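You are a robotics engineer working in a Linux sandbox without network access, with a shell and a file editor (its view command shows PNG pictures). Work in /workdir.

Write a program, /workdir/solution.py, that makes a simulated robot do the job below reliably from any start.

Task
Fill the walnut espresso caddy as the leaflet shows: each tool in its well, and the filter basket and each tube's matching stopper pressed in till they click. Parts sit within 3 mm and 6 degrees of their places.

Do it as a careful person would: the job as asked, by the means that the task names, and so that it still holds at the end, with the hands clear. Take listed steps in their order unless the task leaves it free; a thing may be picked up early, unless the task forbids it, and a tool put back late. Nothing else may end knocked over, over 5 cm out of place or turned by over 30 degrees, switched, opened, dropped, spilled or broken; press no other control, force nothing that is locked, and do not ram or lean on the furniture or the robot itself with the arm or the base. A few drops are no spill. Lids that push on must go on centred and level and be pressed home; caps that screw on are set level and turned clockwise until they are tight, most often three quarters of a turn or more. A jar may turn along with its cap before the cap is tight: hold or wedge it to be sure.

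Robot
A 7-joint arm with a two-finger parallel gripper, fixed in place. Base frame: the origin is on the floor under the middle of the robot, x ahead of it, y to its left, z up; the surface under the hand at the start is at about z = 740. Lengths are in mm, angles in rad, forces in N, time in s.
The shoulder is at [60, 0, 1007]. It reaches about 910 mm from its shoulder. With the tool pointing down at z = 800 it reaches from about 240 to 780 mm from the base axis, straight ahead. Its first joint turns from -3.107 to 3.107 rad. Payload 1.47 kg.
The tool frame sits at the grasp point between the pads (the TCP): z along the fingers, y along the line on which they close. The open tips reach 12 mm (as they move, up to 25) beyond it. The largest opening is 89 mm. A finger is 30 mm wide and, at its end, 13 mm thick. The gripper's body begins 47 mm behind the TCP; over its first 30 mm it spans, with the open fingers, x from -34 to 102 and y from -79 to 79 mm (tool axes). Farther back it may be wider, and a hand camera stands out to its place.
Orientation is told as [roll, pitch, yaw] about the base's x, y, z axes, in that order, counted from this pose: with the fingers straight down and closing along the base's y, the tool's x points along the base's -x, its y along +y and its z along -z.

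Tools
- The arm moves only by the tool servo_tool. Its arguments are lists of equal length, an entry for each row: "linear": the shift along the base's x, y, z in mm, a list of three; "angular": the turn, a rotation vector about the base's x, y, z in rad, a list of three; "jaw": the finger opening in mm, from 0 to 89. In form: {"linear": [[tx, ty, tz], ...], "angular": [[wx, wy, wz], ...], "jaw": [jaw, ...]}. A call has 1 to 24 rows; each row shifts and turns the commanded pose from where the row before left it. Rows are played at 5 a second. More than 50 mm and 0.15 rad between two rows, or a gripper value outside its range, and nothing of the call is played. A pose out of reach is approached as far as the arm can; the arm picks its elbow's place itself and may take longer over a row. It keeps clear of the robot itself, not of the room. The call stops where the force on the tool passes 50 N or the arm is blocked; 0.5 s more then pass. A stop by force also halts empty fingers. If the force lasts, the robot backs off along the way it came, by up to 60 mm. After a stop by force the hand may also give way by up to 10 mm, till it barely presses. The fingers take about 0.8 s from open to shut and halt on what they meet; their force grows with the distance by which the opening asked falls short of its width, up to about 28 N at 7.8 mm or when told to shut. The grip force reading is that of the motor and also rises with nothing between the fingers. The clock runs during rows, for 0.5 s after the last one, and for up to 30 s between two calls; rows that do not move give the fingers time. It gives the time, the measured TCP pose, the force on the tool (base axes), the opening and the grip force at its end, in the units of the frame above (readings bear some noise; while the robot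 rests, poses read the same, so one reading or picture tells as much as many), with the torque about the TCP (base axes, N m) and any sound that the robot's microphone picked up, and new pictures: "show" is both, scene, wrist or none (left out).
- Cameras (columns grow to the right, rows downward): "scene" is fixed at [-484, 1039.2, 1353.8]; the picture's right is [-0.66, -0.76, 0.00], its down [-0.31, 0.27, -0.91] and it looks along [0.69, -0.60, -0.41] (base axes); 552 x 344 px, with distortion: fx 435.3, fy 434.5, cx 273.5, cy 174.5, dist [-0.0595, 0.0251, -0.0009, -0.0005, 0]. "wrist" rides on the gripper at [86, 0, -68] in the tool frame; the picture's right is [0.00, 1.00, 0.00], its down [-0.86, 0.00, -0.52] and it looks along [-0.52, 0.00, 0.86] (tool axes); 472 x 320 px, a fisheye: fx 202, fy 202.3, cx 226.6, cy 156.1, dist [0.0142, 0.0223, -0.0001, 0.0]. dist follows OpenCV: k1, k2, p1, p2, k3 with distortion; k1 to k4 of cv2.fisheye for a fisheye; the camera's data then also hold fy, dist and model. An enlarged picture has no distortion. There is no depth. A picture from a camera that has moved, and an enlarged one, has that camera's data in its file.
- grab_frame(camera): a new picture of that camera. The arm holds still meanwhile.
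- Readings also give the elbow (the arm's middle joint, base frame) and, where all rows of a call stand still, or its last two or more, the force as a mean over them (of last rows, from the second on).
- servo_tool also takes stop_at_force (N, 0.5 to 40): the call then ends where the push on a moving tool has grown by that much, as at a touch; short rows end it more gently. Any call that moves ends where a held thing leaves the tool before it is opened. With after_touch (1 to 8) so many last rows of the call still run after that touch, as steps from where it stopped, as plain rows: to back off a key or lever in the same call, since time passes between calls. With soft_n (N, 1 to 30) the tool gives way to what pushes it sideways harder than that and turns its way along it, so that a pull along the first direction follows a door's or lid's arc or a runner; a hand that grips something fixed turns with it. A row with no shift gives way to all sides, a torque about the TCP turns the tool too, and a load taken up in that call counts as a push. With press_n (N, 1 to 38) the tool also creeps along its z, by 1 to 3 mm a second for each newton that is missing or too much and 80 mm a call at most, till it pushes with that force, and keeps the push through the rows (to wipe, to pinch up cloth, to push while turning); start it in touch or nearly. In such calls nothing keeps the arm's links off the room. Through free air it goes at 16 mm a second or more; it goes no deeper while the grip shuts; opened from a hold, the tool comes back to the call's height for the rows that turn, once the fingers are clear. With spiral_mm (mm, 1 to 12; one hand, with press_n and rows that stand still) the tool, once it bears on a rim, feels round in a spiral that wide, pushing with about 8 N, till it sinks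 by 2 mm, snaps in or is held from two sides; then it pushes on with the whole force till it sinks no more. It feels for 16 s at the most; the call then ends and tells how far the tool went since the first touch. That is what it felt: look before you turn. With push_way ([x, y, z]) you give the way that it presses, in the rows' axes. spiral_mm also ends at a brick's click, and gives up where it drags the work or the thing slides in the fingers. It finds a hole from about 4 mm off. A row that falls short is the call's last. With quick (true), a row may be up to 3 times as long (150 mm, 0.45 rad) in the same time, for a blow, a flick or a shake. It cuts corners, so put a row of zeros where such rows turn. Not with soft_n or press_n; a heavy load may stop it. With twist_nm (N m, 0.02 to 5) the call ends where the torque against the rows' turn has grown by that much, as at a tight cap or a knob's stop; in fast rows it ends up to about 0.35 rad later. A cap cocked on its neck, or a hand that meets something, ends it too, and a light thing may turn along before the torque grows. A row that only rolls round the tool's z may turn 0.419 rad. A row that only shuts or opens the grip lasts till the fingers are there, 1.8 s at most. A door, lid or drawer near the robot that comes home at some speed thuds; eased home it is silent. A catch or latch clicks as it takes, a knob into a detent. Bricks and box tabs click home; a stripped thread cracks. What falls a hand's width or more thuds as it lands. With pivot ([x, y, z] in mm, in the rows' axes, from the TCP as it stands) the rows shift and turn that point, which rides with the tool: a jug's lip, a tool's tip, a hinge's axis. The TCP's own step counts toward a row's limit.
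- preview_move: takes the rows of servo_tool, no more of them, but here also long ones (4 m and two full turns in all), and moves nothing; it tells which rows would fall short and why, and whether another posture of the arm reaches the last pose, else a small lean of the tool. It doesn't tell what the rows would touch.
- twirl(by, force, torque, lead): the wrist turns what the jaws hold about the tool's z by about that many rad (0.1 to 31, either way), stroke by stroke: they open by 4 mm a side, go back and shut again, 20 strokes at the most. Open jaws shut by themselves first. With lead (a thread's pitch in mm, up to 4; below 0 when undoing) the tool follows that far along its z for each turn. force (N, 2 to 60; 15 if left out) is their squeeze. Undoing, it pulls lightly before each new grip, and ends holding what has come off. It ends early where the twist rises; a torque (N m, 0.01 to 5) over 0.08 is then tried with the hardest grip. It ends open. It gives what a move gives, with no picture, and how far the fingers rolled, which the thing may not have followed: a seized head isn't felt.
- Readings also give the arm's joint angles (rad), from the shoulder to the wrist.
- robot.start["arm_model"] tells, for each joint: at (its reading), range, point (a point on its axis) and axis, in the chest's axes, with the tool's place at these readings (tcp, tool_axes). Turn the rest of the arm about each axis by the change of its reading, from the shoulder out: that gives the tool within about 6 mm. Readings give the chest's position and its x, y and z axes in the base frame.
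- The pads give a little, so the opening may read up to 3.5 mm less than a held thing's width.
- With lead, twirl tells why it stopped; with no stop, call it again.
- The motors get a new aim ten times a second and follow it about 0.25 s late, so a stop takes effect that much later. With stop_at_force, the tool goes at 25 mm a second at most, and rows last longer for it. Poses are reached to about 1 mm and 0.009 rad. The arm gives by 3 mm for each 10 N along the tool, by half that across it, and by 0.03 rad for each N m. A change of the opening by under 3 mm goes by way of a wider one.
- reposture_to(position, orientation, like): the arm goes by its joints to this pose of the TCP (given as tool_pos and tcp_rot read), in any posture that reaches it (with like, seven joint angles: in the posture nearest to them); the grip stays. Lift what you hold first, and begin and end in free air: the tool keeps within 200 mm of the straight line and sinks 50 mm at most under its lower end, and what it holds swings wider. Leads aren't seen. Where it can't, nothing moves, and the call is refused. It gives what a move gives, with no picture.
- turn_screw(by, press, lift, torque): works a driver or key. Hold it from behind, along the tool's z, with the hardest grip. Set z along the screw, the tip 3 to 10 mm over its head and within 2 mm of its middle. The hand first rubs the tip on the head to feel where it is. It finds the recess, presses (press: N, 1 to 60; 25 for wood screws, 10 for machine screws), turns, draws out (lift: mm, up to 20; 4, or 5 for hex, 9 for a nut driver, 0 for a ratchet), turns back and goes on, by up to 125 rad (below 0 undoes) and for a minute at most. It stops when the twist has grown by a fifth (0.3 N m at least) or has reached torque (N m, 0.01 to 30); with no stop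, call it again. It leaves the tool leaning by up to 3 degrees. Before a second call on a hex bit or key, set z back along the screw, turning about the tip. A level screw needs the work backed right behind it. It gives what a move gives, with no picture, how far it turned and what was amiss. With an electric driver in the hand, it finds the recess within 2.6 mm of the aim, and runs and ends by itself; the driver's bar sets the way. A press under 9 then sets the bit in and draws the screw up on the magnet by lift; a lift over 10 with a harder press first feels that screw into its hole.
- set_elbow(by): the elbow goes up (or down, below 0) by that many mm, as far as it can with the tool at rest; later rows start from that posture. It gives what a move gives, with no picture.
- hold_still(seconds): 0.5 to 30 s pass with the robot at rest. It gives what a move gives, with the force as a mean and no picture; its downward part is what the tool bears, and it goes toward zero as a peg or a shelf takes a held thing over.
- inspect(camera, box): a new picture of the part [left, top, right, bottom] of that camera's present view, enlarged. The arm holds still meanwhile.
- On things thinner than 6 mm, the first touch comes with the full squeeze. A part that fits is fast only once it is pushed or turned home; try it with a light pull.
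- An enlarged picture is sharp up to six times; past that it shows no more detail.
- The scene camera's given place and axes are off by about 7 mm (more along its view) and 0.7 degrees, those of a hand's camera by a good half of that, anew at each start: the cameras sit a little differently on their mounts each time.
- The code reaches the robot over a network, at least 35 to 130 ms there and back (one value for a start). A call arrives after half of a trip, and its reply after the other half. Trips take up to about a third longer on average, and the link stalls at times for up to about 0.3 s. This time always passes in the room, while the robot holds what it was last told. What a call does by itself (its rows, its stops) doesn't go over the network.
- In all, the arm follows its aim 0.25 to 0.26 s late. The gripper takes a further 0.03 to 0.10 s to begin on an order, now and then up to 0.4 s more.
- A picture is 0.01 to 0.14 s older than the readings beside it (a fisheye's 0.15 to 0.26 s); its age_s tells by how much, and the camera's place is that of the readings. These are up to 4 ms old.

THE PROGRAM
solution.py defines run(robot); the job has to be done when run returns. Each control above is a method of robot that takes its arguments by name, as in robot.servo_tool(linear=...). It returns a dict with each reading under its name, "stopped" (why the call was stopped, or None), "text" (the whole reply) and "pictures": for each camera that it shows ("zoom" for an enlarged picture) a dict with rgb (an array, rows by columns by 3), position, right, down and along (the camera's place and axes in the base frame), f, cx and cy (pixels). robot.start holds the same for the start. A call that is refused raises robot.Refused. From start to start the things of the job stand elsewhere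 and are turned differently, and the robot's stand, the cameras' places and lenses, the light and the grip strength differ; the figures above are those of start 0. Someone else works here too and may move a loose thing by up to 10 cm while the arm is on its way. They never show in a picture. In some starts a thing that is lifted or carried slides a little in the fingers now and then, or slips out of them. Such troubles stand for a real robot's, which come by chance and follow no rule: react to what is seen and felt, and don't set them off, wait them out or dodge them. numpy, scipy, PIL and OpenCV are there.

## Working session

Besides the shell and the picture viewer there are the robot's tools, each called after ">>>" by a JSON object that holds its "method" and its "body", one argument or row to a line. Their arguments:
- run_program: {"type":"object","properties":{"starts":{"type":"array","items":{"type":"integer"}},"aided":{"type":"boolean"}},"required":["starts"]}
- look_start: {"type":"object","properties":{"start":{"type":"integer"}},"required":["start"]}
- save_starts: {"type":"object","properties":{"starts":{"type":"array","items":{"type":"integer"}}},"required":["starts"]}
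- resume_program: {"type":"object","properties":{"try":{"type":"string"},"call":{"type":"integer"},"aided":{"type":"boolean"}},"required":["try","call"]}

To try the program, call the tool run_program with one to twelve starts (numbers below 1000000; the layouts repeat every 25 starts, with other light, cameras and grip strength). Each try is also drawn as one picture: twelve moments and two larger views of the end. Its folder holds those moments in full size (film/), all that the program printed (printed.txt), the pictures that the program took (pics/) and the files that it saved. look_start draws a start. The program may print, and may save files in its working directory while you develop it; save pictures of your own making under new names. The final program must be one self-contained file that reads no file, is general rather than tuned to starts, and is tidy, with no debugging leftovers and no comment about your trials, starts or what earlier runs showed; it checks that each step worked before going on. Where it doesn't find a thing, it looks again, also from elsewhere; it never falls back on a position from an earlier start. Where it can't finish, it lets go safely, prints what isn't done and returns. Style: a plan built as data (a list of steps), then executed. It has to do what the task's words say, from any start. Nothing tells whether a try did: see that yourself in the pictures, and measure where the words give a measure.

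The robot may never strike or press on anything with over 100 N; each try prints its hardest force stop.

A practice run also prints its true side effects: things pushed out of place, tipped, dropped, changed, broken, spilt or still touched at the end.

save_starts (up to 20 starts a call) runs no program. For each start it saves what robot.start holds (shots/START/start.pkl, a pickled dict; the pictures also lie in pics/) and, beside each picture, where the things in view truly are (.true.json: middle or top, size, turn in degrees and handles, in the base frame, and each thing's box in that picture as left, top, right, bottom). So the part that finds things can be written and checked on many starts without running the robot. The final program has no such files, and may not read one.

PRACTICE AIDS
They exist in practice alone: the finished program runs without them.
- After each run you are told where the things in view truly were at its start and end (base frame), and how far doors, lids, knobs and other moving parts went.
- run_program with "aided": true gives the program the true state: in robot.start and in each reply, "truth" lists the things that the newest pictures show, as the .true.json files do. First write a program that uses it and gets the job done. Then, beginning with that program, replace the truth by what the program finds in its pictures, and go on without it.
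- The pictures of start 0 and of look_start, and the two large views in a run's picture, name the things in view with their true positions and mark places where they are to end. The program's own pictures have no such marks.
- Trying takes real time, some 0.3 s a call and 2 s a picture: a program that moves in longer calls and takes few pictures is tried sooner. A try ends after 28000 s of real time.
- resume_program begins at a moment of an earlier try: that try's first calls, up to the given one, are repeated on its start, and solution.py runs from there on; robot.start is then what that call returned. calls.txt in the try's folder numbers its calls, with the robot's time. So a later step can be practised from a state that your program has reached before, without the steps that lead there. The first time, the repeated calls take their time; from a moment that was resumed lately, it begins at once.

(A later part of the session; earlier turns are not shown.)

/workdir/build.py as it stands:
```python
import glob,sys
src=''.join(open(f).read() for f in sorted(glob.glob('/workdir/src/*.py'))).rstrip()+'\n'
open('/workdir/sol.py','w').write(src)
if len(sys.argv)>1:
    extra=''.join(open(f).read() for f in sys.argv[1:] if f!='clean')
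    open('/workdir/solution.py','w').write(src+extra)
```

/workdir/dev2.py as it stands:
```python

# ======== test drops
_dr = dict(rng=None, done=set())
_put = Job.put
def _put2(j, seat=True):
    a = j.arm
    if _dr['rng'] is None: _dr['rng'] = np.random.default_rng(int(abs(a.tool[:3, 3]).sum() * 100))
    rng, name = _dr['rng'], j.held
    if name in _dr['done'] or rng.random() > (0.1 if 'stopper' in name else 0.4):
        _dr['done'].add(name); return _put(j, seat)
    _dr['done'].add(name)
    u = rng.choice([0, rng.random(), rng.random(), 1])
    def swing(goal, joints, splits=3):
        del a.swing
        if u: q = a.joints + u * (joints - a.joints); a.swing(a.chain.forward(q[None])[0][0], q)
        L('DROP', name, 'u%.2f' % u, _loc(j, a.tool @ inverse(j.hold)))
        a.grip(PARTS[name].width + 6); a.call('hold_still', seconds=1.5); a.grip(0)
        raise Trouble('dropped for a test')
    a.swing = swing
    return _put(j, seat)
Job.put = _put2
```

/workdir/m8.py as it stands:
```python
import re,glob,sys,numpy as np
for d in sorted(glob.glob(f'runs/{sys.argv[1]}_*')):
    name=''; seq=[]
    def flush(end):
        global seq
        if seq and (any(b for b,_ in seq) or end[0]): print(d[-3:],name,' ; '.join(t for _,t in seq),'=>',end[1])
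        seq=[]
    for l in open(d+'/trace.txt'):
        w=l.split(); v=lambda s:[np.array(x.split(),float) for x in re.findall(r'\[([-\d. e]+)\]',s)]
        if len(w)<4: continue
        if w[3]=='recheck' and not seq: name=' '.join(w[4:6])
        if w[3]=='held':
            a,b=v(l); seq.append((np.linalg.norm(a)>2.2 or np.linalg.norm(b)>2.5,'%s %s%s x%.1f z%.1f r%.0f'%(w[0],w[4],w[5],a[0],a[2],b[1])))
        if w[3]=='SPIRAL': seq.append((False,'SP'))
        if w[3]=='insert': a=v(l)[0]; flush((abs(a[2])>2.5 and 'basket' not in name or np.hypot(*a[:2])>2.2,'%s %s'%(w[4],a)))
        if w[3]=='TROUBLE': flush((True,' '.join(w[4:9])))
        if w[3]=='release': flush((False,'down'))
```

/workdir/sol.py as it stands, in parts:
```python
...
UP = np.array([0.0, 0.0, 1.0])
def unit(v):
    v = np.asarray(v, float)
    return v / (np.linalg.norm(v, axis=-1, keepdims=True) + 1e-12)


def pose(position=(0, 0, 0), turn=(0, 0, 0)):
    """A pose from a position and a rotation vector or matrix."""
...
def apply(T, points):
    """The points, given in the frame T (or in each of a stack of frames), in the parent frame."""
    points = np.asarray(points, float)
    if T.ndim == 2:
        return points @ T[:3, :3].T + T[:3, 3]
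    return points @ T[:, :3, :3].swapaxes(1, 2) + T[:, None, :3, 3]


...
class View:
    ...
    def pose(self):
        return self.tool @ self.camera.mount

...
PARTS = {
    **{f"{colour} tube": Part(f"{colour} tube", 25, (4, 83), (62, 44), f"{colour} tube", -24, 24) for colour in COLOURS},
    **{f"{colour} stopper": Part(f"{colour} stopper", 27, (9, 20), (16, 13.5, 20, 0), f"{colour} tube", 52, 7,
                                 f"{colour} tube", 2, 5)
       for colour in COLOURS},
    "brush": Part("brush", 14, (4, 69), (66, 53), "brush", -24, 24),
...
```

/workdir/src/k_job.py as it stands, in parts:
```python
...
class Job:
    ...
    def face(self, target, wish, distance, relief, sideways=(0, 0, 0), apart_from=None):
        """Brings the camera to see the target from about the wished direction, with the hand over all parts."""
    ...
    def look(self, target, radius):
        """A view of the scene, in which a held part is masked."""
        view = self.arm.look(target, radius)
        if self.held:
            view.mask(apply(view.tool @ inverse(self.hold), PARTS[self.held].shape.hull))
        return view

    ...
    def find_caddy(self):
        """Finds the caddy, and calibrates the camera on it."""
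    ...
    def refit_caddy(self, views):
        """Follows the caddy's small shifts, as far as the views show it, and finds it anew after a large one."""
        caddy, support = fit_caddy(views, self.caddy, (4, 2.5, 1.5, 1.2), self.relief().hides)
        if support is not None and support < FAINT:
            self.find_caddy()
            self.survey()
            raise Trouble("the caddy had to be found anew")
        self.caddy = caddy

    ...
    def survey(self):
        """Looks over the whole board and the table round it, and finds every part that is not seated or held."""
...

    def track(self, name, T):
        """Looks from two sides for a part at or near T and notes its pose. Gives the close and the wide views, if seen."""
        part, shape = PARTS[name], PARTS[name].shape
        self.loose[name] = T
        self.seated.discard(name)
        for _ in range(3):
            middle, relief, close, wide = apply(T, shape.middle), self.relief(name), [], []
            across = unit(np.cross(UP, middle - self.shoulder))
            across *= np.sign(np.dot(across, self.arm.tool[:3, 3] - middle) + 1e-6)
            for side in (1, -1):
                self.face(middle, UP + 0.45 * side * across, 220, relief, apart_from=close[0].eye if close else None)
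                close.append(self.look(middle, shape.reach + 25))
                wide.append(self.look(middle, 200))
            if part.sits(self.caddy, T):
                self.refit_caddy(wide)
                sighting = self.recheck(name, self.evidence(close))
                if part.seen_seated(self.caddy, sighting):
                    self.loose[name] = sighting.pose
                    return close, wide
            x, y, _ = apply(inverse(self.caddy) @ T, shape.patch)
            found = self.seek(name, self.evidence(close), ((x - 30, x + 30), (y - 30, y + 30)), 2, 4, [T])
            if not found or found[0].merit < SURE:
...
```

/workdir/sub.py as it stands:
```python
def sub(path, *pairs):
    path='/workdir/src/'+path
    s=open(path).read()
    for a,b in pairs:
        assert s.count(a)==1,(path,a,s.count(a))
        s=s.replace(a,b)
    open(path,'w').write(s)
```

```bash
cd /workdir; for d in runs/017_*; do echo "== $d"; grep -E "TROUBLE|SPIRAL|REFUSED|STOP|CLEARED|thud|pop" $d/trace.txt | grep -v "stopped in row [345].*left the tool" | cut -c1-140; done; python3 m8.py 017 | cut -c1-170 | head -40
```

```text
== runs/017_start275
 366  694 1136 TROUBLE it is no longer where it was
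 440  846 1330    SPIRAL
== runs/017_start276
 466  833 1314    STOP servo_tool stopped in row 6: it sank and bears again, or is held from two sides; the commanded pose is now the measur
 468  835 1317    SPIRAL
== runs/017_start277
== runs/017_start278
 261  538  968 REFUSED reposture_to it found no way there; nothing moved
 261  538  968 TROUBLE the robot refused: it found no way there; nothing moved
 441  880 1394    SPIRAL
 464  930 1480 TROUBLE it is no longer where it was
 493 1005 1619 REFUSED reposture_to it found no way there; nothing moved
 493 1005 1619 TROUBLE the robot refused: it found no way there; nothing moved
 494 1005 1619 REFUSED reposture_to it found no way there; nothing moved
 494 1005 1619 TROUBLE the robot refused: it found no way there; nothing moved
 596 1230 1823    SPIRAL
== runs/017_start279
 381  730 1219    SPIRAL
 420  810 1326    SPIRAL
== runs/017_start280
== runs/017_start281
 215  379  758 TROUBLE the fingers did not shut on it
 324  558  998    STOP servo_tool stopped in row 6: it sank and bears again, or is held from two sides; the commanded pose is now the measur
 326  560 1000    SPIRAL
== runs/017_start282
 425  756 1209 TROUBLE it is no longer where it was
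 496  886 1377    STOP servo_tool stopped in row 6: it sank and bears again, or is held from two sides; the commanded pose is now the measur
 498  888 1379    SPIRAL
== runs/017_start283
 222  386  738 TROUBLE it is no longer where it was
 541  960 1520    SPIRAL
== runs/017_start284
== runs/017_start285
 311  546  972 TROUBLE it is no longer where it was
 347  610 1061    STOP servo_tool stopped in row 6: it sank and bears again, or is held from two sides; the commanded pose is now the measur
 349  612 1063    SPIRAL
== runs/017_start286
 378  645 1069 REFUSED reposture_to it found no way there; nothing moved
 378  645 1069 TROUBLE the robot refused: it found no way there; nothing moved
275 teal stopper 267 ce0.80 x-0.0 z0.0 r-0 ; 272 ce0.75 x-0.0 z2.3 r-0 => True [-0.  -0.  -1.3]
275 yellow stopper 302 ce0.87 x0.0 z-0.0 r-0 ; 307 ce0.77 x0.0 z2.3 r-0 => True [ 0.4 -0.  -1.6]
275 outer glass 468 ce0.68 x0.0 z16.2 r-0 ; 473 ce0.71 x-0.0 z-0.0 r-0 => True [0.4 0.1 0.9]
276 portafilter 1 523 ce0.55 x-0.0 z0.0 r-0 ; 528 ce0.48 x-0.0 z-2.3 r-0 => True [-0.   0.3  1.2]
277 inner glass 353 ce0.80 x-0.0 z0.0 r0 ; 358 ce0.52 x0.0 z4.2 r0 ; 363 ce0.73 x-0.0 z0.0 r0 => True [0.2 0.2 1.8]
277 tamper 1 429 ce0.57 x0.0 z0.0 r-0 ; 434 ce0.59 x2.2 z2.2 r-0 => down
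278 red stopper 259 ce0.75 x0.0 z0.0 r0 => the robot refused: it found
278 inner glass 491 ce0.57 x0.0 z-0.0 r-0 => the robot refused: it found
279 outer glass 448 ce0.73 x-0.0 z-0.0 r0 ; 453 ce0.85 x-0.6 z3.6 r0 => True [-0.1  0.2  1.5]
285 portafilter 1 518 ce0.50 x-0.3 z0.2 r-3 ; 523 ce0.48 x0.0 z0.0 r-0 => down
285 portafilter 1 545 ce0.60 x-0.0 z-0.0 r-0 ; 550 ce0.41 x0.0 z-2.3 r0 => True [-0.3 -0.   1.4]
286 inner glass 376 ce0.72 x0.0 z-0.0 r-0 => the robot refused: it found
286 portafilter 1 519 ce0.49 x-0.0 z0.0 r0 ; 524 ce0.46 x0.0 z0.0 r-0 => True [-1.  -0.2  2.6]
286 portafilter 1 546 ce0.50 x0.0 z0.0 r0 ; 551 ce0.48 x0.0 z0.0 r0 => True [-0.9 -0.3  2.7]
```

View /workdir/runs/017_start278/film.png

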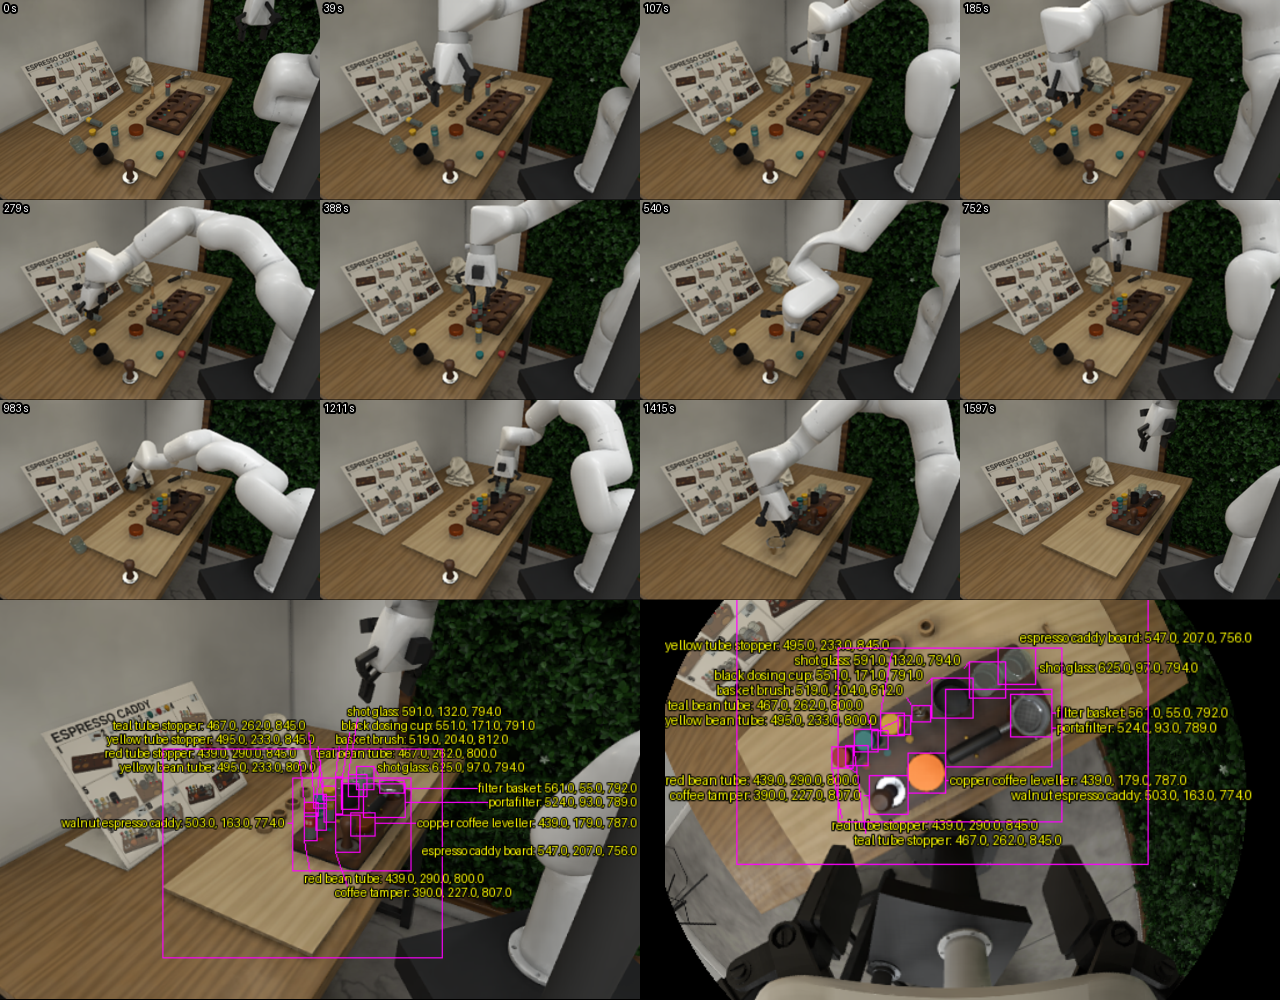

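```bash
cd /workdir && awk '$1>=510 && $1<=565' runs/017_start286/trace.txt | cut -c1-150; for d in runs/017_*; do grep -B6 -A5 SPIRAL $d/trace.txt | grep -E "held|insert|SEATED|caddy 1" | cut -c1-110 | sed "s/^/${d:14} /" | tail -20; done | grep -E "insert|SEATED"; awk '$1>=200 && $1<=240' runs/017_start281/trace.txt | cut -c1-150
```

```text
 514  880 1373   recheck portafilter 1 c0.40 e0.52 [-0.1  0.4 -0.7] t1.0
 519  890 1382    held c e0.49 dmid [-0.  0.  0.] drot [-0.  0.  0.] w 22.9
 524  898 1392    held c e0.46 dmid [ 0. -0.  0.] drot [ 0. -0. -0.] w 22.9
 524  898 1392    caddy 1 [ 0.7 -0.2 -0. ] yaw 0.47 sup 0.51 z 780.9
 526  905 1397    insert True [-1.  -0.2  2.6] tilt 0 F [-0.4  0.7 -1.9]
 527  906 1398   release [118. -35. -10.] t0.0
 536  919 1410    caddy 2 [-0.9 -0.2  0. ] yaw -0.54 sup 0.69 z 780.9
 536  919 1411   recheck portafilter 2 c0.04 e0.59 [-0.2 -0.6  3.6] t2.9
 536  919 1429   seek portafilter 2 [119.9 -33.9  -3.8] t2.9 c0.04 e0.65 | next 250 c-0.02 e0.58
 536  919 1439   plan b0 tilt 3 tight 0.7 [-68.   -0.   38.5]
 541  932 1448   recheck portafilter 1 c0.07 e0.58 [0.3 0.3 0.3] t0.8
 546  942 1459    held c e0.50 dmid [ 0. -0.  0.] drot [0. 0. 0.] w 22.9
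 551  948 1468    held c e0.48 dmid [ 0. -0.  0.] drot [-0.  0. -0.] w 22.9
 551  948 1468    caddy 1 [ 0.9  0.  -0. ] yaw 0.58 sup 0.46 z 780.9
 554  956 1474    insert True [-0.9 -0.3  2.7] tilt 0 F [-1.1  0.4 -1.5]
 555  957 1475   release [118. -35. -10.] t0.0
 564  970 1489    caddy 2 [-0.7 -0.   0. ] yaw -0.55 sup 0.70 z 780.9
 564  970 1490   recheck portafilter 2 c0.02 e0.57 [-1.4 -0.7 -0.7] t1.7
 564  970 1490 SEATED portafilter
275  440  846 1330    insert True [-1.7 -0.4 -0.5] tilt 0 F [ 2.9 -0.2  2.5]
275  450  860 1343 SEATED inner glass
276  468  835 1317    insert True [-1.1 -0.7  0.9] tilt 0 F [ 1.6 -0.2  1. ]
276  478  848 1333 SEATED leveller
278  441  880 1394    insert True [-1.5 -0.4  0. ] tilt 0 F [ 3.6 -0.8  3. ]
278  451  892 1412 SEATED cup
278  596 1230 1823    insert True [-1.5  0.5 -0.2] tilt 10 F [ 2.5 -0.6  5.4]
278  606 1243 1834 SEATED outer glass
279  381  730 1219    insert True [-1.2 -0.2  0. ] tilt 0 F [1.2 0.4 4.1]
279  391  742 1232 SEATED cup
279  420  810 1326    insert True [-0.9  0.2  0.9] tilt 0 F [  3.8 -10.    4.9]
279  430  822 1342 SEATED inner glass
281  326  560 1000    insert True [0.2 0.3 0.8] tilt 0 F [-0.5 -0.2 -0.2]
281  336  575 1019 SEATED brush
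282  498  888 1379    insert True [ 0.  -0.4  0.9] tilt 0 F [-0.3  0.1 -0.7]
282  508  899 1393 SEATED leveller
283  541  960 1520    insert True [-1.3 -0.5  0.6] tilt 0 F [5.5 0.7 1.3]
283  551  974 1539 SEATED portafilter
285  349  612 1063    insert True [ 0.2  0.7 -0.5] tilt 0 F [-0.4 -0.4  0.5]
285  359  626 1080 SEATED cup
 200  349  709    caddy 2 [ 0.  -0.3  0. ] yaw -0.18 sup 0.79 z 780.9
 200  349  712   recheck red stopper 2 c0.43 e0.82 [-0.5  0.5  0.6] t0.1
 200  349  712 SEATED red stopper
 208  358  731   seek teal stopper 2 [-220.   124.9  -29.3] t0.1 c0.96 e0.77 | next 28 c0.93 e0.47
 208  358  747   plan b0 tilt 0 tight 0.3 [ 0.   0.  32.8]
 213  374  756   recheck teal stopper 1 c0.99 e0.77 [-0.3 -0.3 -0.6] t0.6
 215  379  758 TROUBLE the fingers did not shut on it
 226  393  775   seek teal stopper 2 [-258.8  157.   -28.3] t1.5 c0.92 e0.42 | next 6 c0.79 e0.42
 234  403  791   seek teal stopper 2 [-258.8  157.2  -29.7] t0.1 c0.96 e0.77 | next 28 c0.92 e0.47
 234  403  810   plan b0 tilt 0 tight 0.6 [ 0.   0.  33.3]
 239  419  820   recheck teal stopper 1 c0.20 e0.74 [-0.2  0.1 -0.1] t2.5
```

```bash
cd /workdir && python3 - <<'E'
from sub import sub
sub('k_job.py',('''            self.find_caddy()
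            self.survey()
            raise''','''            self.find_caddy()
            raise'''),
('''        """Looks from two sides for a part at or near T and notes its pose. Gives the close and the wide views, if seen."""
        part, shape = PARTS[name], PARTS[name].shape
        self.loose[name] = T
        self.seated.discard(name)
        for _ in range(3):
            middle, relief, close, wide = apply(T, shape.middle), self.relief(name), [], []
            across = unit(np.cross(UP, middle - self.shoulder))
            across *= np.sign(np.dot(across, self.arm.tool[:3, 3] - middle) + 1e-6)
            for side in (1, -1):
                self.face(middle, UP + 0.45 * side * across, 220, relief, apart_from=close[0].eye if close else None)
                close.append(self.look(middle, shape.reach + 25))
                wide.append(self.look(middle, 200))
            if part.sits''','''        """Looks for a part at or near T and notes its pose. Gives the close and the wide views, if it is seen."""
        part, shape = PARTS[name], PARTS[name].shape
        self.loose[name] = T
        for _ in range(3):
            middle = apply(T, shape.middle)
            try:
                close, wide = self.view_twice(middle, shape.reach + 25, self.relief(name))
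            except Trouble:
                break
            if part.sits'''),
('''    def track(self, name, T):''','''    def view_twice(self, target, radius, relief):
        """The close and the wide views of a place from two sides."""
        across, close, wide = unit(np.cross(UP, target - self.shoulder)), [], []
        across *= np.sign(np.dot(across, self.arm.tool[:3, 3] - target) + 1e-6)
        for side in (1, -1):
            self.face(target, UP + 0.45 * side * across, 220, relief, apart_from=close[0].eye if close else None)
            close.append(self.look(target, radius))
            wide.append(self.look(target, 200))
        return close, wide

    def track(self, name, T):'''))
E
grep -n "seated" src/k_job.py; python3 build.py dev.py dev2.py
```

```text
14:        self.scenery, self.loose, self.seated, self.clicked = [], {}, set(), set()
27:        seats = {name: PARTS[name].seat(self.caddy) for name in self.seated}
155:        """Looks over the whole board and the table round it, and finds every part that is not seated or held."""
207:                if part.seen_seated(self.caddy, sighting):
374:        if part.carrier and part.carrier not in self.seated:
386:                    self.seated.add(name)
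397:        raise Trouble("it could not be seated" if name in self.loose else "it is not to be seen")
400:        """Presses a seated part with the finger tips till it clicks."""
402:        if name not in self.seated:
426:        for name in sorted(self.seated):
427:            if not PARTS[name].seen_seated(self.caddy, self.recheck(name, evidence)):
429:                self.seated.remove(name)
438:        return action in ("seat", "press") and name[0] in self.seated and (action == "seat" or name[0] in self.clicked)
```

>>> {"method": "run_program", "body": {
  "starts": [287,289,290,292,294,296,298,299],
  "aided": true
}}

```text
start 287: the program ran to its end; ended at 1496 s after 766 calls; force stops 0; side effects: none; picture: runs/018_start287/film.png
truly, at the start (base frame, mm): yellow bean tube middle [381.0, 559.0, 794.0], turned -39.0 degrees; red bean tube middle [428.0, 456.0, 794.0], turned 65.0 degrees; teal bean tube middle [590.0, 144.0, 794.0], turned 53.0 degrees; basket brush middle [589.0, 384.0, 806.0], turned -45.0 degrees; black dosing cup middle [319.0, 531.0, 781.0], turned 40.0 degrees; shot glass middle [559.0, 335.0, 780.0], turned -133.0 degrees; shot glass middle [539.0, 590.0, 761.0], turned 137.0 degrees; coffee tamper middle [225.0, 443.0, 789.0], turned 147.0 degrees; copper coffee leveller middle [223.0, 658.0, 764.0], turned -24.0 degrees; portafilter middle [743.0, 185.0, 766.0], turned 106.0 degrees; yellow tube stopper middle [622.0, 445.0, 752.0], turned -19.0 degrees; red tube stopper middle [181.0, 479.0, 762.0], turned 38.0 degrees; teal tube stopper middle [307.0, 749.0, 750.0], turned -26.0 degrees; filter basket middle [630.0, 40.0, 765.0], turned 92.0 degrees; walnut espresso caddy middle [432.0, 305.0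, 774.0], turned -45.0 degrees; espresso caddy board middle [476.0, 349.0, 756.0], turned -45.0 degrees
truly, at the end (base frame, mm): yellow bean tube middle [425.0, 376.0, 800.0], turned -116.0 degrees; red bean tube middle [369.0, 432.0, 800.0], turned 29.0 degrees; teal bean tube middle [396.0, 404.0, 800.0], turned 81.0 degrees; basket brush middle [448.0, 345.0, 812.0], turned -154.0 degrees; black dosing cup middle [481.0, 313.0, 791.0], turned -155.0 degrees; shot glass middle [556.0, 239.0, 794.0], turned 137.0 degrees; shot glass middle [521.0, 273.0, 794.0], turned 22.0 degrees; coffee tamper middle [320.0, 368.0, 807.0], turned -130.0 degrees; copper coffee leveller middle [368.0, 319.0, 787.0], turned -56.0 degrees; portafilter middle [453.0, 234.0, 789.0], turned -46.0 degrees; yellow tube stopper middle [425.0, 376.0, 845.0], turned 60.0 degrees; red tube stopper middle [369.0, 432.0, 845.0], turned -129.0 degrees; teal tube stopper middle [396.0, 404.0, 845.0], turned 32.0 degrees; filter basket middle [490.0, 196.0, 792.0], turned 64.0 degrees; walnut espresso caddy middle [432.0, 305.0, 774.0], turned -45.0 degrees; espresso caddy board middle [476.0, 349.0, 756.0], turned -45.0 degrees
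yellow tube: dropped for a test
cup: it is no longer where it was
inner glass: dropped for a test
outer glass: dropped for a test
leveller: dropped for a test
basket: dropped for a test
The caddy is filled.

start 289: the program ran to its end; ended at 1701 s after 897 calls; force stops 0; side effects: none; picture: runs/018_start289/film.png
truly, at the start (base frame, mm): yellow bean tube middle [615.0, -256.0, 782.0], turned 116.0 degrees; red bean tube middle [590.0, -26.0, 794.0], turned -22.0 degrees; teal bean tube middle [650.0, -182.0, 753.0], turned 91.0 degrees; basket brush middle [538.0, -195.0, 806.0], turned -90.0 degrees; black dosing cup middle [470.0, 192.0, 781.0], turned 52.0 degrees; shot glass middle [276.0, 237.0, 780.0], turned 91.0 degrees; shot glass middle [366.0, -479.0, 780.0], turned 115.0 degrees; coffee tamper middle [578.0, 51.0, 789.0], turned 177.0 degrees; copper coffee leveller middle [361.0, 212.0, 769.0], turned -157.0 degrees; portafilter middle [512.0, -466.0, 766.0], turned -4.0 degrees; yellow tube stopper middle [586.0, 156.0, 762.0], turned -60.0 degrees; red tube stopper middle [389.0, 283.0, 750.0], turned 110.0 degrees; teal tube stopper middle [532.0, 277.0, 750.0], turned -103.0 degrees; filter basket middle [306.0, -356.0, 765.0], turned 34.0 degrees; walnut espresso caddy middle [371.0, -140.0, 774.0], turned -90.0 degrees; espresso caddy board middle [433.0, -140.0, 756.0], turned -90.0 degrees
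truly, at the end (base frame, mm): yellow bean tube middle [416.0, -85.0, 800.0], turned -150.0 degrees; red bean tube middle [416.0, -5.0, 800.0], turned 116.0 degrees; teal bean tube middle [416.0, -45.0, 800.0], turned 52.0 degrees; basket brush middle [411.0, -124.0, 812.0], turned 104.0 degrees; black dosing cup middle [411.0, -169.0, 791.0], turned 151.0 degrees; shot glass middle [412.0, -274.0, 794.0], turned -118.0 degrees; shot glass middle [411.0, -225.0, 794.0], turned -2.0 degrees; coffee tamper middle [337.0, -16.0, 807.0], turned -169.0 degrees; copper coffee leveller middle [336.0, -84.0, 787.0], turned 64.0 degrees; portafilter middle [336.0, -205.0, 789.0], turned -90.0 degrees; yellow tube stopper middle [416.0, -85.0, 845.0], turned -180.0 degrees; red tube stopper middle [416.0, -5.0, 845.0], turned 168.0 degrees; teal tube stopper middle [416.0, -45.0, 845.0], turned 112.0 degrees; filter basket middle [336.0, -258.0, 792.0], turned 96.0 degrees; walnut espresso caddy middle [371.0, -140.0, 774.0], turned -90.0 degrees; espresso caddy board middle [433.0, -140.0, 756.0], turned -90.0 degrees
red stopper: dropped for a test
red stopper: it is no longer where it was
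red stopper: it is no longer where it was
red stopper: it is no longer where it was
red stopper: it is no longer where it was
red stopper: it is no longer where it was
red stopper: it is no longer where it was
red stopper: it is no longer where it was
seat red stopper: it could not be seated
press red stopper: it is not in its seat
brush: dropped for a test
cup: dropped for a test
outer glass: dropped for a test
portafilter: dropped for a test
The caddy is filled.

start 290: the program ran to its end; ended at 1549 s after 934 calls; force stops 0; side effects: none; picture: runs/018_start290/film.png
truly, at the start (base frame, mm): yellow bean tube middle [488.0, 376.0, 794.0], turned -79.0 degrees; red bean tube middle [387.0, 291.0, 794.0], turned -94.0 degrees; teal bean tube middle [721.0, 180.0, 794.0], turned 19.0 degrees; basket brush middle [660.0, 172.0, 806.0], turned -45.0 degrees; black dosing cup middle [239.0, 250.0, 781.0], turned 136.0 degrees; shot glass middle [455.0, 442.0, 780.0], turned 84.0 degrees; shot glass middle [831.0, 38.0, 780.0], turned 174.0 degrees; coffee tamper middle [369.0, 536.0, 782.0], turned -31.0 degrees; copper coffee leveller middle [182.0, 351.0, 763.0], turned -25.0 degrees; portafilter middle [768.0, -152.0, 766.0], turned -104.0 degrees; yellow tube stopper middle [434.0, 325.0, 762.0], turned -131.0 degrees; red tube stopper middle [371.0, 424.0, 762.0], turned -13.0 degrees; teal tube stopper middle [649.0, 250.0, 762.0], turned 101.0 degrees; filter basket middle [606.0, -105.0, 765.0], turned -134.0 degrees; walnut espresso caddy middle [503.0, 93.0, 774.0], turned -45.0 degrees
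truly, at the end (base frame, mm): yellow bean tube middle [495.0, 163.0, 800.0], turned -29.0 degrees; red bean tube middle [439.0, 220.0, 800.0], turned 36.0 degrees; teal bean tube middle [468.0, 192.0, 800.0], turned 134.0 degrees; basket brush middle [519.0, 134.0, 812.0], turned -104.0 degrees; black dosing cup middle [551.0, 101.0, 791.0], turned -71.0 degrees; shot glass middle [591.0, 62.0, 794.0], turned -38.0 degrees; shot glass middle [626.0, 27.0, 794.0], turned -76.0 degrees; coffee tamper middle [391.0, 156.0, 807.0], turned 89.0 degrees; copper coffee leveller middle [438.0, 107.0, 787.0], turned -25.0 degrees; portafilter middle [524.0, 23.0, 789.0], turned -45.0 degrees; yellow tube stopper middle [495.0, 163.0, 845.0], turned 45.0 degrees; red tube stopper middle [439.0, 220.0, 845.0], turned -173.0 degrees; teal tube stopper middle [468.0, 192.0, 845.0], turned -161.0 degrees; filter basket middle [633.0, -106.0, 765.0], turned 172.0 degrees; walnut espresso caddy middle [503.0, 93.0, 774.0], turned -45.0 degrees; espresso caddy board middle [547.0, 137.0, 756.0], turned -45.0 degrees
teal tube: dropped for a test
basket: dropped for a test
seat basket: it is not to be seen
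press basket: it is not in its seat
basket: the hand cannot get at it
basket: the hand cannot get at it
basket: the hand cannot get at it
basket: the hand cannot get at it
basket: the hand cannot get at it
basket: the hand cannot get at it
basket: the hand cannot get at it
basket: the hand cannot get at it
seat basket: it could not be seated
press basket: it is not in its seat
Not done: seat basket, press basket.

start 292: the program ran to its end; ended at 1567 s after 823 calls; force stops 0; side effects: none; picture: runs/018_start292/film.png
truly, at the start (base frame, mm): yellow bean tube middle [499.0, 431.0, 782.0], turned 165.0 degrees; red bean tube middle [460.0, 285.0, 794.0], turned -81.0 degrees; teal bean tube middle [579.0, 22.0, 794.0], turned 28.0 degrees; basket brush middle [589.0, 243.0, 806.0], turned -45.0 degrees; black dosing cup middle [251.0, 418.0, 781.0], turned 57.0 degrees; shot glass middle [127.0, 434.0, 773.0], turned 92.0 degrees; shot glass middle [725.0, 149.0, 780.0], turned 140.0 degrees; coffee tamper middle [392.0, 607.0, 760.0], turned 172.0 degrees; copper coffee leveller middle [173.0, 313.0, 769.0], turned -161.0 degrees; portafilter middle [634.0, -103.0, 766.0], turned -168.0 degrees; yellow tube stopper middle [349.0, 393.0, 762.0], turned -82.0 degrees; red tube stopper middle [303.0, 483.0, 762.0], turned -89.0 degrees; teal tube stopper middle [251.0, 507.0, 762.0], turned 137.0 degrees; filter basket middle [621.0, 191.0, 765.0], turned 27.0 degrees; walnut espresso caddy middle [432.0, 164.0, 774.0], turned -45.0 degrees; espresso caddy board middle [476.0, 207.0, 756.0], turned -45.0 degrees
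truly, at the end (base frame, mm): yellow bean tube middle [425.0, 234.0, 800.0], turned -171.0 degrees; red bean tube middle [368.0, 290.0, 800.0], turned -127.0 degrees; teal bean tube middle [397.0, 262.0, 800.0], turned -106.0 degrees; basket brush middle [448.0, 204.0, 812.0], turned 104.0 degrees; black dosing cup middle [481.0, 172.0, 791.0], turned 69.0 degrees; shot glass middle [521.0, 132.0, 794.0], turned -86.0 degrees; shot glass middle [555.0, 98.0, 794.0], turned 85.0 degrees; coffee tamper middle [320.0, 227.0, 807.0], turned 16.0 degrees; copper coffee leveller middle [369.0, 178.0, 787.0], turned 169.0 degrees; portafilter middle [453.0, 93.0, 789.0], turned -45.0 degrees; yellow tube stopper middle [425.0, 234.0, 845.0], turned 80.0 degrees; red tube stopper middle [368.0, 290.0, 845.0], turned 46.0 degrees; teal tube stopper middle [397.0, 262.0, 845.0], turned -59.0 degrees; filter basket middle [491.0, 56.0, 792.0], turned 97.0 degrees; walnut espresso caddy middle [432.0, 164.0, 774.0], turned -45.0 degrees; espresso caddy board middle [476.0, 207.0, 756.0], turned -45.0 degrees
red tube: dropped for a test
teal tube: dropped for a test
yellow tube: dropped for a test
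brush: dropped for a test
cup: dropped for a test
The caddy is filled.

start 294: the program ran to its end; ended at 1247 s after 674 calls; force stops 0; side effects: none; picture: runs/018_start294/film.png
truly, at the start (base frame, mm): yellow bean tube middle [533.0, 358.0, 794.0], turned 15.0 degrees; red bean tube middle [683.0, 435.0, 752.0], turned -45.0 degrees; teal bean tube middle [749.0, 185.0, 794.0], turned 28.0 degrees; basket brush middle [624.0, 349.0, 806.0], turned -45.0 degrees; black dosing cup middle [268.0, 590.0, 781.0], turned 95.0 degrees; shot glass middle [257.0, 405.0, 780.0], turned -152.0 degrees; shot glass middle [711.0, 315.0, 780.0], turned 67.0 degrees; coffee tamper middle [335.0, 515.0, 789.0], turned 91.0 degrees; copper coffee leveller middle [146.0, 524.0, 763.0], turned 20.0 degrees; portafilter middle [695.0, 7.0, 766.0], turned 72.0 degrees; yellow tube stopper middle [479.0, 560.0, 762.0], turned -140.0 degrees; red tube stopper middle [361.0, 656.0, 762.0], turned -121.0 degrees; teal tube stopper middle [542.0, 499.0, 762.0], turned -164.0 degrees; filter basket middle [578.0, 64.0, 765.0], turned 28.0 degrees; walnut espresso caddy middle [468.0, 270.0, 774.0], turned -45.0 degrees
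truly, at the end (base frame, mm): yellow bean tube middle [460.0, 340.0, 800.0], turned -45.0 degrees; red bean tube middle [404.0, 397.0, 800.0], turned -97.0 degrees; teal bean tube middle [432.0, 368.0, 800.0], turned 141.0 degrees; basket brush middle [483.0, 309.0, 812.0], turned 49.0 degrees; black dosing cup middle [516.0, 277.0, 791.0], turned -31.0 degrees; shot glass middle [556.0, 237.0, 794.0], turned -154.0 degrees; shot glass middle [589.0, 203.0, 794.0], turned -173.0 degrees; coffee tamper middle [355.0, 333.0, 807.0], turned 67.0 degrees; copper coffee leveller middle [403.0, 285.0, 787.0], turned -27.0 degrees; portafilter middle [488.0, 199.0, 789.0], turned -46.0 degrees; yellow tube stopper middle [460.0, 340.0, 845.0], turned 125.0 degrees; red tube stopper middle [404.0, 397.0, 845.0], turned -49.0 degrees; teal tube stopper middle [432.0, 368.0, 845.0], turned -80.0 degrees; filter basket middle [525.0, 161.0, 792.0], turned -16.0 degrees; walnut espresso caddy middle [467.0, 269.0, 774.0], turned -45.0 degrees; espresso caddy board middle [511.0, 313.0, 756.0], turned -45.0 degrees
cup: dropped for a test
portafilter: dropped for a test
The caddy is filled.

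start 296: the program ran to its end; ended at 1371 s after 740 calls; force stops 0; side effects: none; picture: runs/018_start296/film.png
truly, at the start (base frame, mm): yellow bean tube middle [436.0, 436.0, 794.0], turned 146.0 degrees; red bean tube middle [641.0, 268.0, 794.0], turned 128.0 degrees; teal bean tube middle [325.0, 508.0, 794.0], turned -131.0 degrees; basket brush middle [554.0, 349.0, 806.0], turned -45.0 degrees; black dosing cup middle [185.0, 529.0, 781.0], turned 138.0 degrees; shot glass middle [472.0, 598.0, 761.0], turned 140.0 degrees; shot glass middle [643.0, 373.0, 768.0], turned -171.0 degrees; coffee tamper middle [174.0, 416.0, 789.0], turned 21.0 degrees; copper coffee leveller middle [102.0, 554.0, 757.0], turned -57.0 degrees; portafilter middle [701.0, 114.0, 766.0], turned 170.0 degrees; yellow tube stopper middle [187.0, 311.0, 750.0], turned 34.0 degrees; red tube stopper middle [260.0, 413.0, 762.0], turned -151.0 degrees; teal tube stopper middle [480.0, 366.0, 762.0], turned 164.0 degrees; filter basket middle [575.0, 52.0, 765.0], turned -75.0 degrees; walnut espresso caddy middle [397.0, 270.0, 774.0], turned -45.0 degrees; espresso caddy board middle [440.0, 313.0, 756.0], turned -45.0 degrees
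truly, at the end (base frame, mm): yellow bean tube middle [390.0, 340.0, 800.0], turned 89.0 degrees; red bean tube middle [333.0, 396.0, 800.0], turned 81.0 degrees; teal bean tube middle [362.0, 369.0, 800.0], turned 39.0 degrees; basket brush middle [414.0, 310.0, 812.0], turned -11.0 degrees; black dosing cup middle [446.0, 278.0, 791.0], turned 139.0 degrees; shot glass middle [486.0, 238.0, 794.0], turned -125.0 degrees; shot glass middle [520.0, 204.0, 794.0], turned 93.0 degrees; coffee tamper middle [285.0, 332.0, 807.0], turned 83.0 degrees; copper coffee leveller middle [333.0, 284.0, 787.0], turned 90.0 degrees; portafilter middle [418.0, 199.0, 789.0], turned -45.0 degrees; yellow tube stopper middle [390.0, 340.0, 845.0], turned -54.0 degrees; red tube stopper middle [333.0, 396.0, 845.0], turned 6.0 degrees; teal tube stopper middle [362.0, 369.0, 845.0], turned 82.0 degrees; filter basket middle [456.0, 162.0, 792.0], turned 47.0 degrees; walnut espresso caddy middle [397.0, 270.0, 774.0], turned -45.0 degrees; espresso caddy board middle [440.0, 313.0, 756.0], turned -45.0 degrees
yellow tube: dropped for a test
red stopper: dropped for a test
cup: dropped for a test
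The caddy is filled.

start 298: the program ran to its end; ended at 1341 s after 735 calls; force stops 0; side effects: none; picture: runs/018_start298/film.png
truly, at the start (base frame, mm): yellow bean tube middle [351.0, 593.0, 782.0], turned 5.0 degrees; red bean tube middle [504.0, 335.0, 794.0], turned 103.0 degrees; teal bean tube middle [700.0, 164.0, 794.0], turned 82.0 degrees; basket brush middle [660.0, 243.0, 806.0], turned -45.0 degrees; black dosing cup middle [546.0, 455.0, 777.0], turned -129.0 degrees; shot glass middle [181.0, 316.0, 774.0], turned -149.0 degrees; shot glass middle [844.0, 38.0, 780.0], turned -36.0 degrees; coffee tamper middle [291.0, 265.0, 789.0], turned -124.0 degrees; copper coffee leveller middle [346.0, 330.0, 769.0], turned -110.0 degrees; portafilter middle [753.0, 15.0, 769.0], turned -45.0 degrees; yellow tube stopper middle [224.0, 470.0, 750.0], turned -77.0 degrees; red tube stopper middle [402.0, 427.0, 762.0], turned -15.0 degrees; teal tube stopper middle [250.0, 346.0, 762.0], turned 169.0 degrees; filter basket middle [661.0, -18.0, 765.0], turned -26.0 degrees; walnut espresso caddy middle [503.0, 164.0, 774.0], turned -45.0 degrees
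truly, at the end (base frame, mm): yellow bean tube middle [496.0, 234.0, 800.0], turned 14.0 degrees; red bean tube middle [439.0, 291.0, 800.0], turned -171.0 degrees; teal bean tube middle [468.0, 263.0, 800.0], turned 129.0 degrees; basket brush middle [520.0, 204.0, 812.0], turned -5.0 degrees; black dosing cup middle [551.0, 171.0, 791.0], turned 65.0 degrees; shot glass middle [591.0, 132.0, 794.0], turned 109.0 degrees; shot glass middle [626.0, 97.0, 794.0], turned 140.0 degrees; coffee tamper middle [391.0, 227.0, 807.0], turned -164.0 degrees; copper coffee leveller middle [439.0, 178.0, 787.0], turned 63.0 degrees; portafilter middle [524.0, 94.0, 789.0], turned -45.0 degrees; yellow tube stopper middle [496.0, 234.0, 845.0], turned 105.0 degrees; red tube stopper middle [439.0, 291.0, 845.0], turned 26.0 degrees; teal tube stopper middle [468.0, 263.0, 845.0], turned 76.0 degrees; filter basket middle [561.0, 56.0, 792.0], turned 108.0 degrees; walnut espresso caddy middle [503.0, 164.0, 774.0], turned -45.0 degrees; espresso caddy board middle [547.0, 207.0, 756.0], turned -45.0 degrees
red tube: dropped for a test
teal tube: dropped for a test
yellow tube: dropped for a test
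outer glass: dropped for a test
portafilter: dropped for a test
The caddy is filled.

start 299: the program ran to its end; ended at 1701 s after 924 calls; force stops 0; side effects: none; picture: runs/018_start299/film.png
truly, at the start (base frame, mm): yellow bean tube middle [422.0, 574.0, 794.0], turned 26.0 degrees; red bean tube middle [269.0, 632.0, 794.0], turned -111.0 degrees; teal bean tube middle [497.0, 547.0, 794.0], turned 113.0 degrees; basket brush middle [589.0, 384.0, 806.0], turned -45.0 degrees; black dosing cup middle [160.0, 610.0, 774.0], turned 31.0 degrees; shot glass middle [316.0, 593.0, 780.0], turned 137.0 degrees; shot glass middle [712.0, 261.0, 780.0], turned -147.0 degrees; coffee tamper middle [235.0, 488.0, 789.0], turned 41.0 degrees; copper coffee leveller middle [291.0, 737.0, 763.0], turned -180.0 degrees; portafilter middle [716.0, 136.0, 768.0], turned -38.0 degrees; yellow tube stopper middle [299.0, 261.0, 753.0], turned 136.0 degrees; red tube stopper middle [372.0, 710.0, 753.0], turned 155.0 degrees; teal tube stopper middle [262.0, 558.0, 762.0], turned -5.0 degrees; filter basket middle [616.0, 57.0, 765.0], turned 87.0 degrees; walnut espresso caddy middle [432.0, 305.0, 774.0], turned -45.0 degrees; espresso caddy board middle [476.0, 349.0, 756.0], turned -45.0 degrees
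truly, at the end (base frame, mm): yellow bean tube middle [425.0, 375.0, 800.0], turned 142.0 degrees; red bean tube middle [368.0, 432.0, 800.0], turned -16.0 degrees; teal bean tube middle [396.0, 404.0, 800.0], turned -68.0 degrees; basket brush middle [448.0, 346.0, 812.0], turned -75.0 degrees; black dosing cup middle [481.0, 313.0, 791.0], turned -165.0 degrees; shot glass middle [520.0, 273.0, 794.0], turned 73.0 degrees; shot glass middle [555.0, 239.0, 794.0], turned -84.0 degrees; coffee tamper middle [320.0, 368.0, 807.0], turned -120.0 degrees; copper coffee leveller middle [368.0, 320.0, 787.0], turned -45.0 degrees; portafilter middle [454.0, 235.0, 789.0], turned -45.0 degrees; yellow tube stopper middle [425.0, 375.0, 845.0], turned 46.0 degrees; red tube stopper middle [368.0, 432.0, 845.0], turned 69.0 degrees; teal tube stopper middle [396.0, 404.0, 845.0], turned 104.0 degrees; filter basket middle [491.0, 197.0, 792.0], turned 128.0 degrees; walnut espresso caddy middle [432.0, 305.0, 774.0], turned -45.0 degrees; espresso caddy board middle [476.0, 349.0, 756.0], turned -45.0 degrees
red tube: dropped for a test
teal tube: dropped for a test
inner glass: dropped for a test
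leveller: dropped for a test
leveller: the held thing left the tool; the commanded pose is now the measured one
leveller: it slipped out of the fingers
portafilter: dropped for a test
basket: dropped for a test
The caddy is filled.
```

```bash
cd /workdir; grep -n -A16 "DROP red stopper" runs/018_start289/trace.txt | cut -c1-150; grep "red stopper" runs/018_start289/trace.txt | tail -8 | cut -c1-150;  grep -A45 "DROP basket" runs/018_start290/trace.txt | cut -c1-150
```

```text
67: 233  470  712 DROP red stopper u0.32 [-327.6   51.9   59.6] t0.2
68- 234  472  713    HEARD thud
69- 236  475  715 TROUBLE dropped for a test
70- 238  478  717   release [-327.6   51.8  -29.6] t0.2
71- 247  488  730   seek red stopper 2 [-327.7   52.6  -29.5] t0.1 c0.97 e0.81 | next 28 c0.94 e0.48
72- 247  488  743   plan b0 tilt 0 tight 1.5 [ 0.   0.  33.3]
73- 252  503  753   recheck red stopper 1 c-0.85 e0.80 [-0.4  0.3 -0.8] t4.6
74- 252  503  753 TROUBLE it is no longer where it was
75- 261  515  768   seek red stopper 2 [-327.6   52.8  -29.6] t0.0 c0.96 e0.71 | next 11 c0.83 e0.41
76- 261  515  779   plan b0 tilt 0 tight 1.5 [ 0.   0.  32.1]
77- 266  532  791   recheck red stopper 1 c-0.85 e0.78 [-0.5  0.7 -0.2] t3.6
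78- 266  532  791 TROUBLE it is no longer where it was
79- 275  544  805   seek red stopper 2 [-327.7   52.7  -29.7] t0.1 c0.97 e0.77 | next 10 c0.83 e0.42
80- 275  544  817   plan b0 tilt 0 tight 1.5 [ 0.   0.  33.3]
81- 280  562  828   recheck red stopper 1 c-0.86 e0.69 [-0.2  1.5 -0.2] t5.2
82- 280  562  828 TROUBLE it is no longer where it was
83- 289  574  845   seek red stopper 2 [-327.8   52.8  -29.2] t0.1 c0.96 e0.73 | next 10 c0.82 e0.42
 331  654  942   seek red stopper 2 [-327.6   52.8  -29.6] t0.2 c0.97 e0.80 | next 28 c0.95 e0.48
 336  668  960   recheck red stopper 1 c-0.80 e0.70 [-0.9  0.7 -0.8] t4.1
 345  680  974   seek red stopper 2 [-327.8   52.7  -30.1] t0.2 c0.97 e0.76 | next 10 c0.84 e0.42
 387  747 1059   recheck red stopper 2 c-0.57 e0.73 [1.7 0.1 2.5] t4.7
 868 1650 2135   seek red stopper 2 [-327.8   53.   -29.7] t0.3 c0.97 e0.67 | next 18 c0.95 e0.39
 873 1664 2149   recheck red stopper 1 c0.99 e0.76 [-0.3  0.3 -0.3] t0.7
 895 1697 2186   recheck red stopper 2 c0.44 e0.65 [-0.6  0.4  0.5] t0.2
 895 1697 2186 SEATED red stopper
 582 1017 1395 DROP basket u0.51 [164.7 -47.7  42.1] t0.2
 585 1022 1398 TROUBLE dropped for a test
 587 1024 1400   release [164.8 -47.7   0.1] t0.2
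 596 1034 1414   seek basket 2 [211.6 -47.7  -7.1] t53.4 c0.57 e0.14 | next 8 c0.56 e0.13
 596 1034 1416   seek basket 2 [226.4 -36.3 -11.1] t59.4 c0.41 e0.23 | next 6 c0.19 e0.34
 604 1046 1431   seek basket 2 [221.2 -37.1 -12.6] t61.1 c0.38 e0.23 | next 10 c0.41 e0.16
 604 1046 1432   seek basket 2 [219.9 -35.7 -10.6] t64.1 c0.60 e0.26 | next 12 c0.49 e0.20
 612 1057 1447   seek basket 2 [220.6 -37.  -15.3] t59.1 c0.40 e0.24 | next 9 c0.33 e0.17
 612 1057 1451   seek basket 2 [222.6 -37.5  -8.6] t61.2 c0.43 e0.21 | next 8 c0.35 e0.27
 648 1096 1503   seek basket 12 [235.3 -43.7 -28. ] t9.9 c0.25 e0.44 | next 27 c0.00 e0.60
 656 1110 1518   seek basket 2 [221.8 -35.7 -12.2] t62.6 c0.41 e0.20 | next 8 c0.45 e0.16
 656 1110 1520   seek basket 2 [219.2 -42.6  -7.2] t64.1 c0.48 e0.20 | next 9 c0.40 e0.22
 664 1124 1536   seek basket 2 [222.4 -36.5 -10.8] t60.3 c0.35 e0.20 | next 7 c0.31 e0.19
 664 1124 1537   seek basket 2 [210.8 -50.2 -19.4] t58.7 c0.50 e0.23 | next 14 c0.36 e0.21
 672 1135 1551   seek basket 2 [226.9 -30.5 -13.8] t62.8 c0.45 e0.19 | next 12 c0.42 e0.18
 672 1135 1553   seek basket 2 [218.8 -42.7  -5.9] t61.6 c0.48 e0.21 | next 7 c0.49 e0.20
 672 1135 1560   seek basket 12 [235.3 -43.7 -28. ] t9.9 c0.25 e0.44 | next 27 c0.00 e0.60
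 680 1151 1577   seek basket 2 [222.2 -35.5 -12.2] t63.3 c0.43 e0.20 | next 10 c0.44 e0.25
 680 1151 1580   seek basket 2 [220.7 -37.5 -12. ] t61.7 c0.43 e0.26 | next 25 c-0.02 e0.41
 688 1162 1595   seek basket 2 [221.  -36.9 -14. ] t60.3 c0.42 e0.24 | next 5 c0.44 e0.17
 688 1162 1596   seek basket 2 [222.8 -36.7 -10.6] t60.9 c0.40 e0.22 | next 18 c0.41 e0.20
 696 1176 1612   seek basket 2 [221.2 -36.2 -13.7] t60.9 c0.41 e0.24 | next 4 c0.36 e0.20
 696 1176 1614   seek basket 2 [222.4 -35.7 -11.8] t60.4 c0.41 e0.22 | next 10 c0.41 e0.20
 704 1192 1635    caddy 2 [-0.1  0.1  0. ] yaw -0.01 sup 0.57 z 780.9
 704 1192 1635   recheck basket 2 c-0.95 e0.56 [-0.4  0.3 -0.9] t0.2
 704 1192 1639   seek basket 2 [131.  -34.5  29.3] t96.8 c0.00 e0.22 | next 7 c0.00 e0.21
 704 1192 1642   seek basket 2 [221.9 -34.   -7. ] t53.7 c0.50 e0.20 | next 13 c0.46 e0.25
 712 1205 1659   seek basket 2 [222.8 -36.7 -13. ] t57.7 c0.36 e0.21 | next 12 c0.36 e0.29
 712 1205 1662   seek basket 2 [224.6 -40.5   2.1] t62.6 c0.49 e0.22 | next 13 c0.57 e0.21
 720 1221 1677   seek basket 2 [220.6 -37.1  -9.9] t62.6 c0.54 e0.19 | next 14 c0.46 e0.18
 720 1221 1679   seek basket 2 [210.5 -56.2  -5. ] t67.1 c0.51 e0.19 | next 5 c0.61 e0.19
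 756 1260 1729   seek basket 12 [229.1 -52.  -30.5] t11.7 c0.39 e0.44 | next 28 c0.00 e0.60
 764 1277 1747   seek basket 2 [223.4 -34.9 -10.8] t65.2 c0.49 e0.19 | next 8 c0.45 e0.22
 764 1277 1750   seek basket 2 [222.3 -37.3  -8.2] t64.9 c0.51 e0.20 | next 13 c0.52 e0.19
 772 1288 1762   seek basket 2 [221.1 -37.8 -12.2] t60.4 c0.37 e0.24 | next 11 c0.41 e0.15
 772 1288 1764   seek basket 2 [218.4 -41.6  -6.9] t61.6 c0.46 e0.21 | next 13 c0.49 e0.19
 780 1303 1780   seek basket 2 [220.7 -38.9 -12.1] t59.4 c0.36 e0.23 | next 12 c0.35 e0.29
 780 1303 1782   seek basket 2 [222.6 -36.3 -11.7] t59.9 c0.41 e0.21 | next 16 c0.30 e0.24
 780 1303 1788   seek basket 12 [229.1 -52.  -30.5] t11.7 c0.39 e0.44 | next 28 c0.00 e0.60
 788 1318 1804   seek basket 2 [224.8 -35.4  -7.4] t65.3 c0.48 e0.19 | next 7 c0.51 e0.18
 788 1318 1805   seek basket 2 [221.9 -37.2  -9. ] t64.7 c0.49 e0.22 | next 9 c0.45 e0.20
 796 1329 1820   seek basket 2 [220.9 -37.2 -13. ] t60.3 c0.37 e0.24 | next 8 c0.52 e0.16
 796 1329 1822   seek basket 2 [222.3 -36.2 -11.8] t60.4 c0.47 e0.22 | next 16 c0.33 e0.24
 804 1343 1838   seek basket 2 [221.4 -36.3 -15.3] t59.8 c0.39 e0.24 | next 6 c0.43 e0.15
 804 1343 1841   seek basket 2 [219.2 -36.3 -13.2] t61.9 c0.53 e0.25 | next 11 c0.64 e0.19
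 804 1343 1843 TROUBLE it is not to be seen
```

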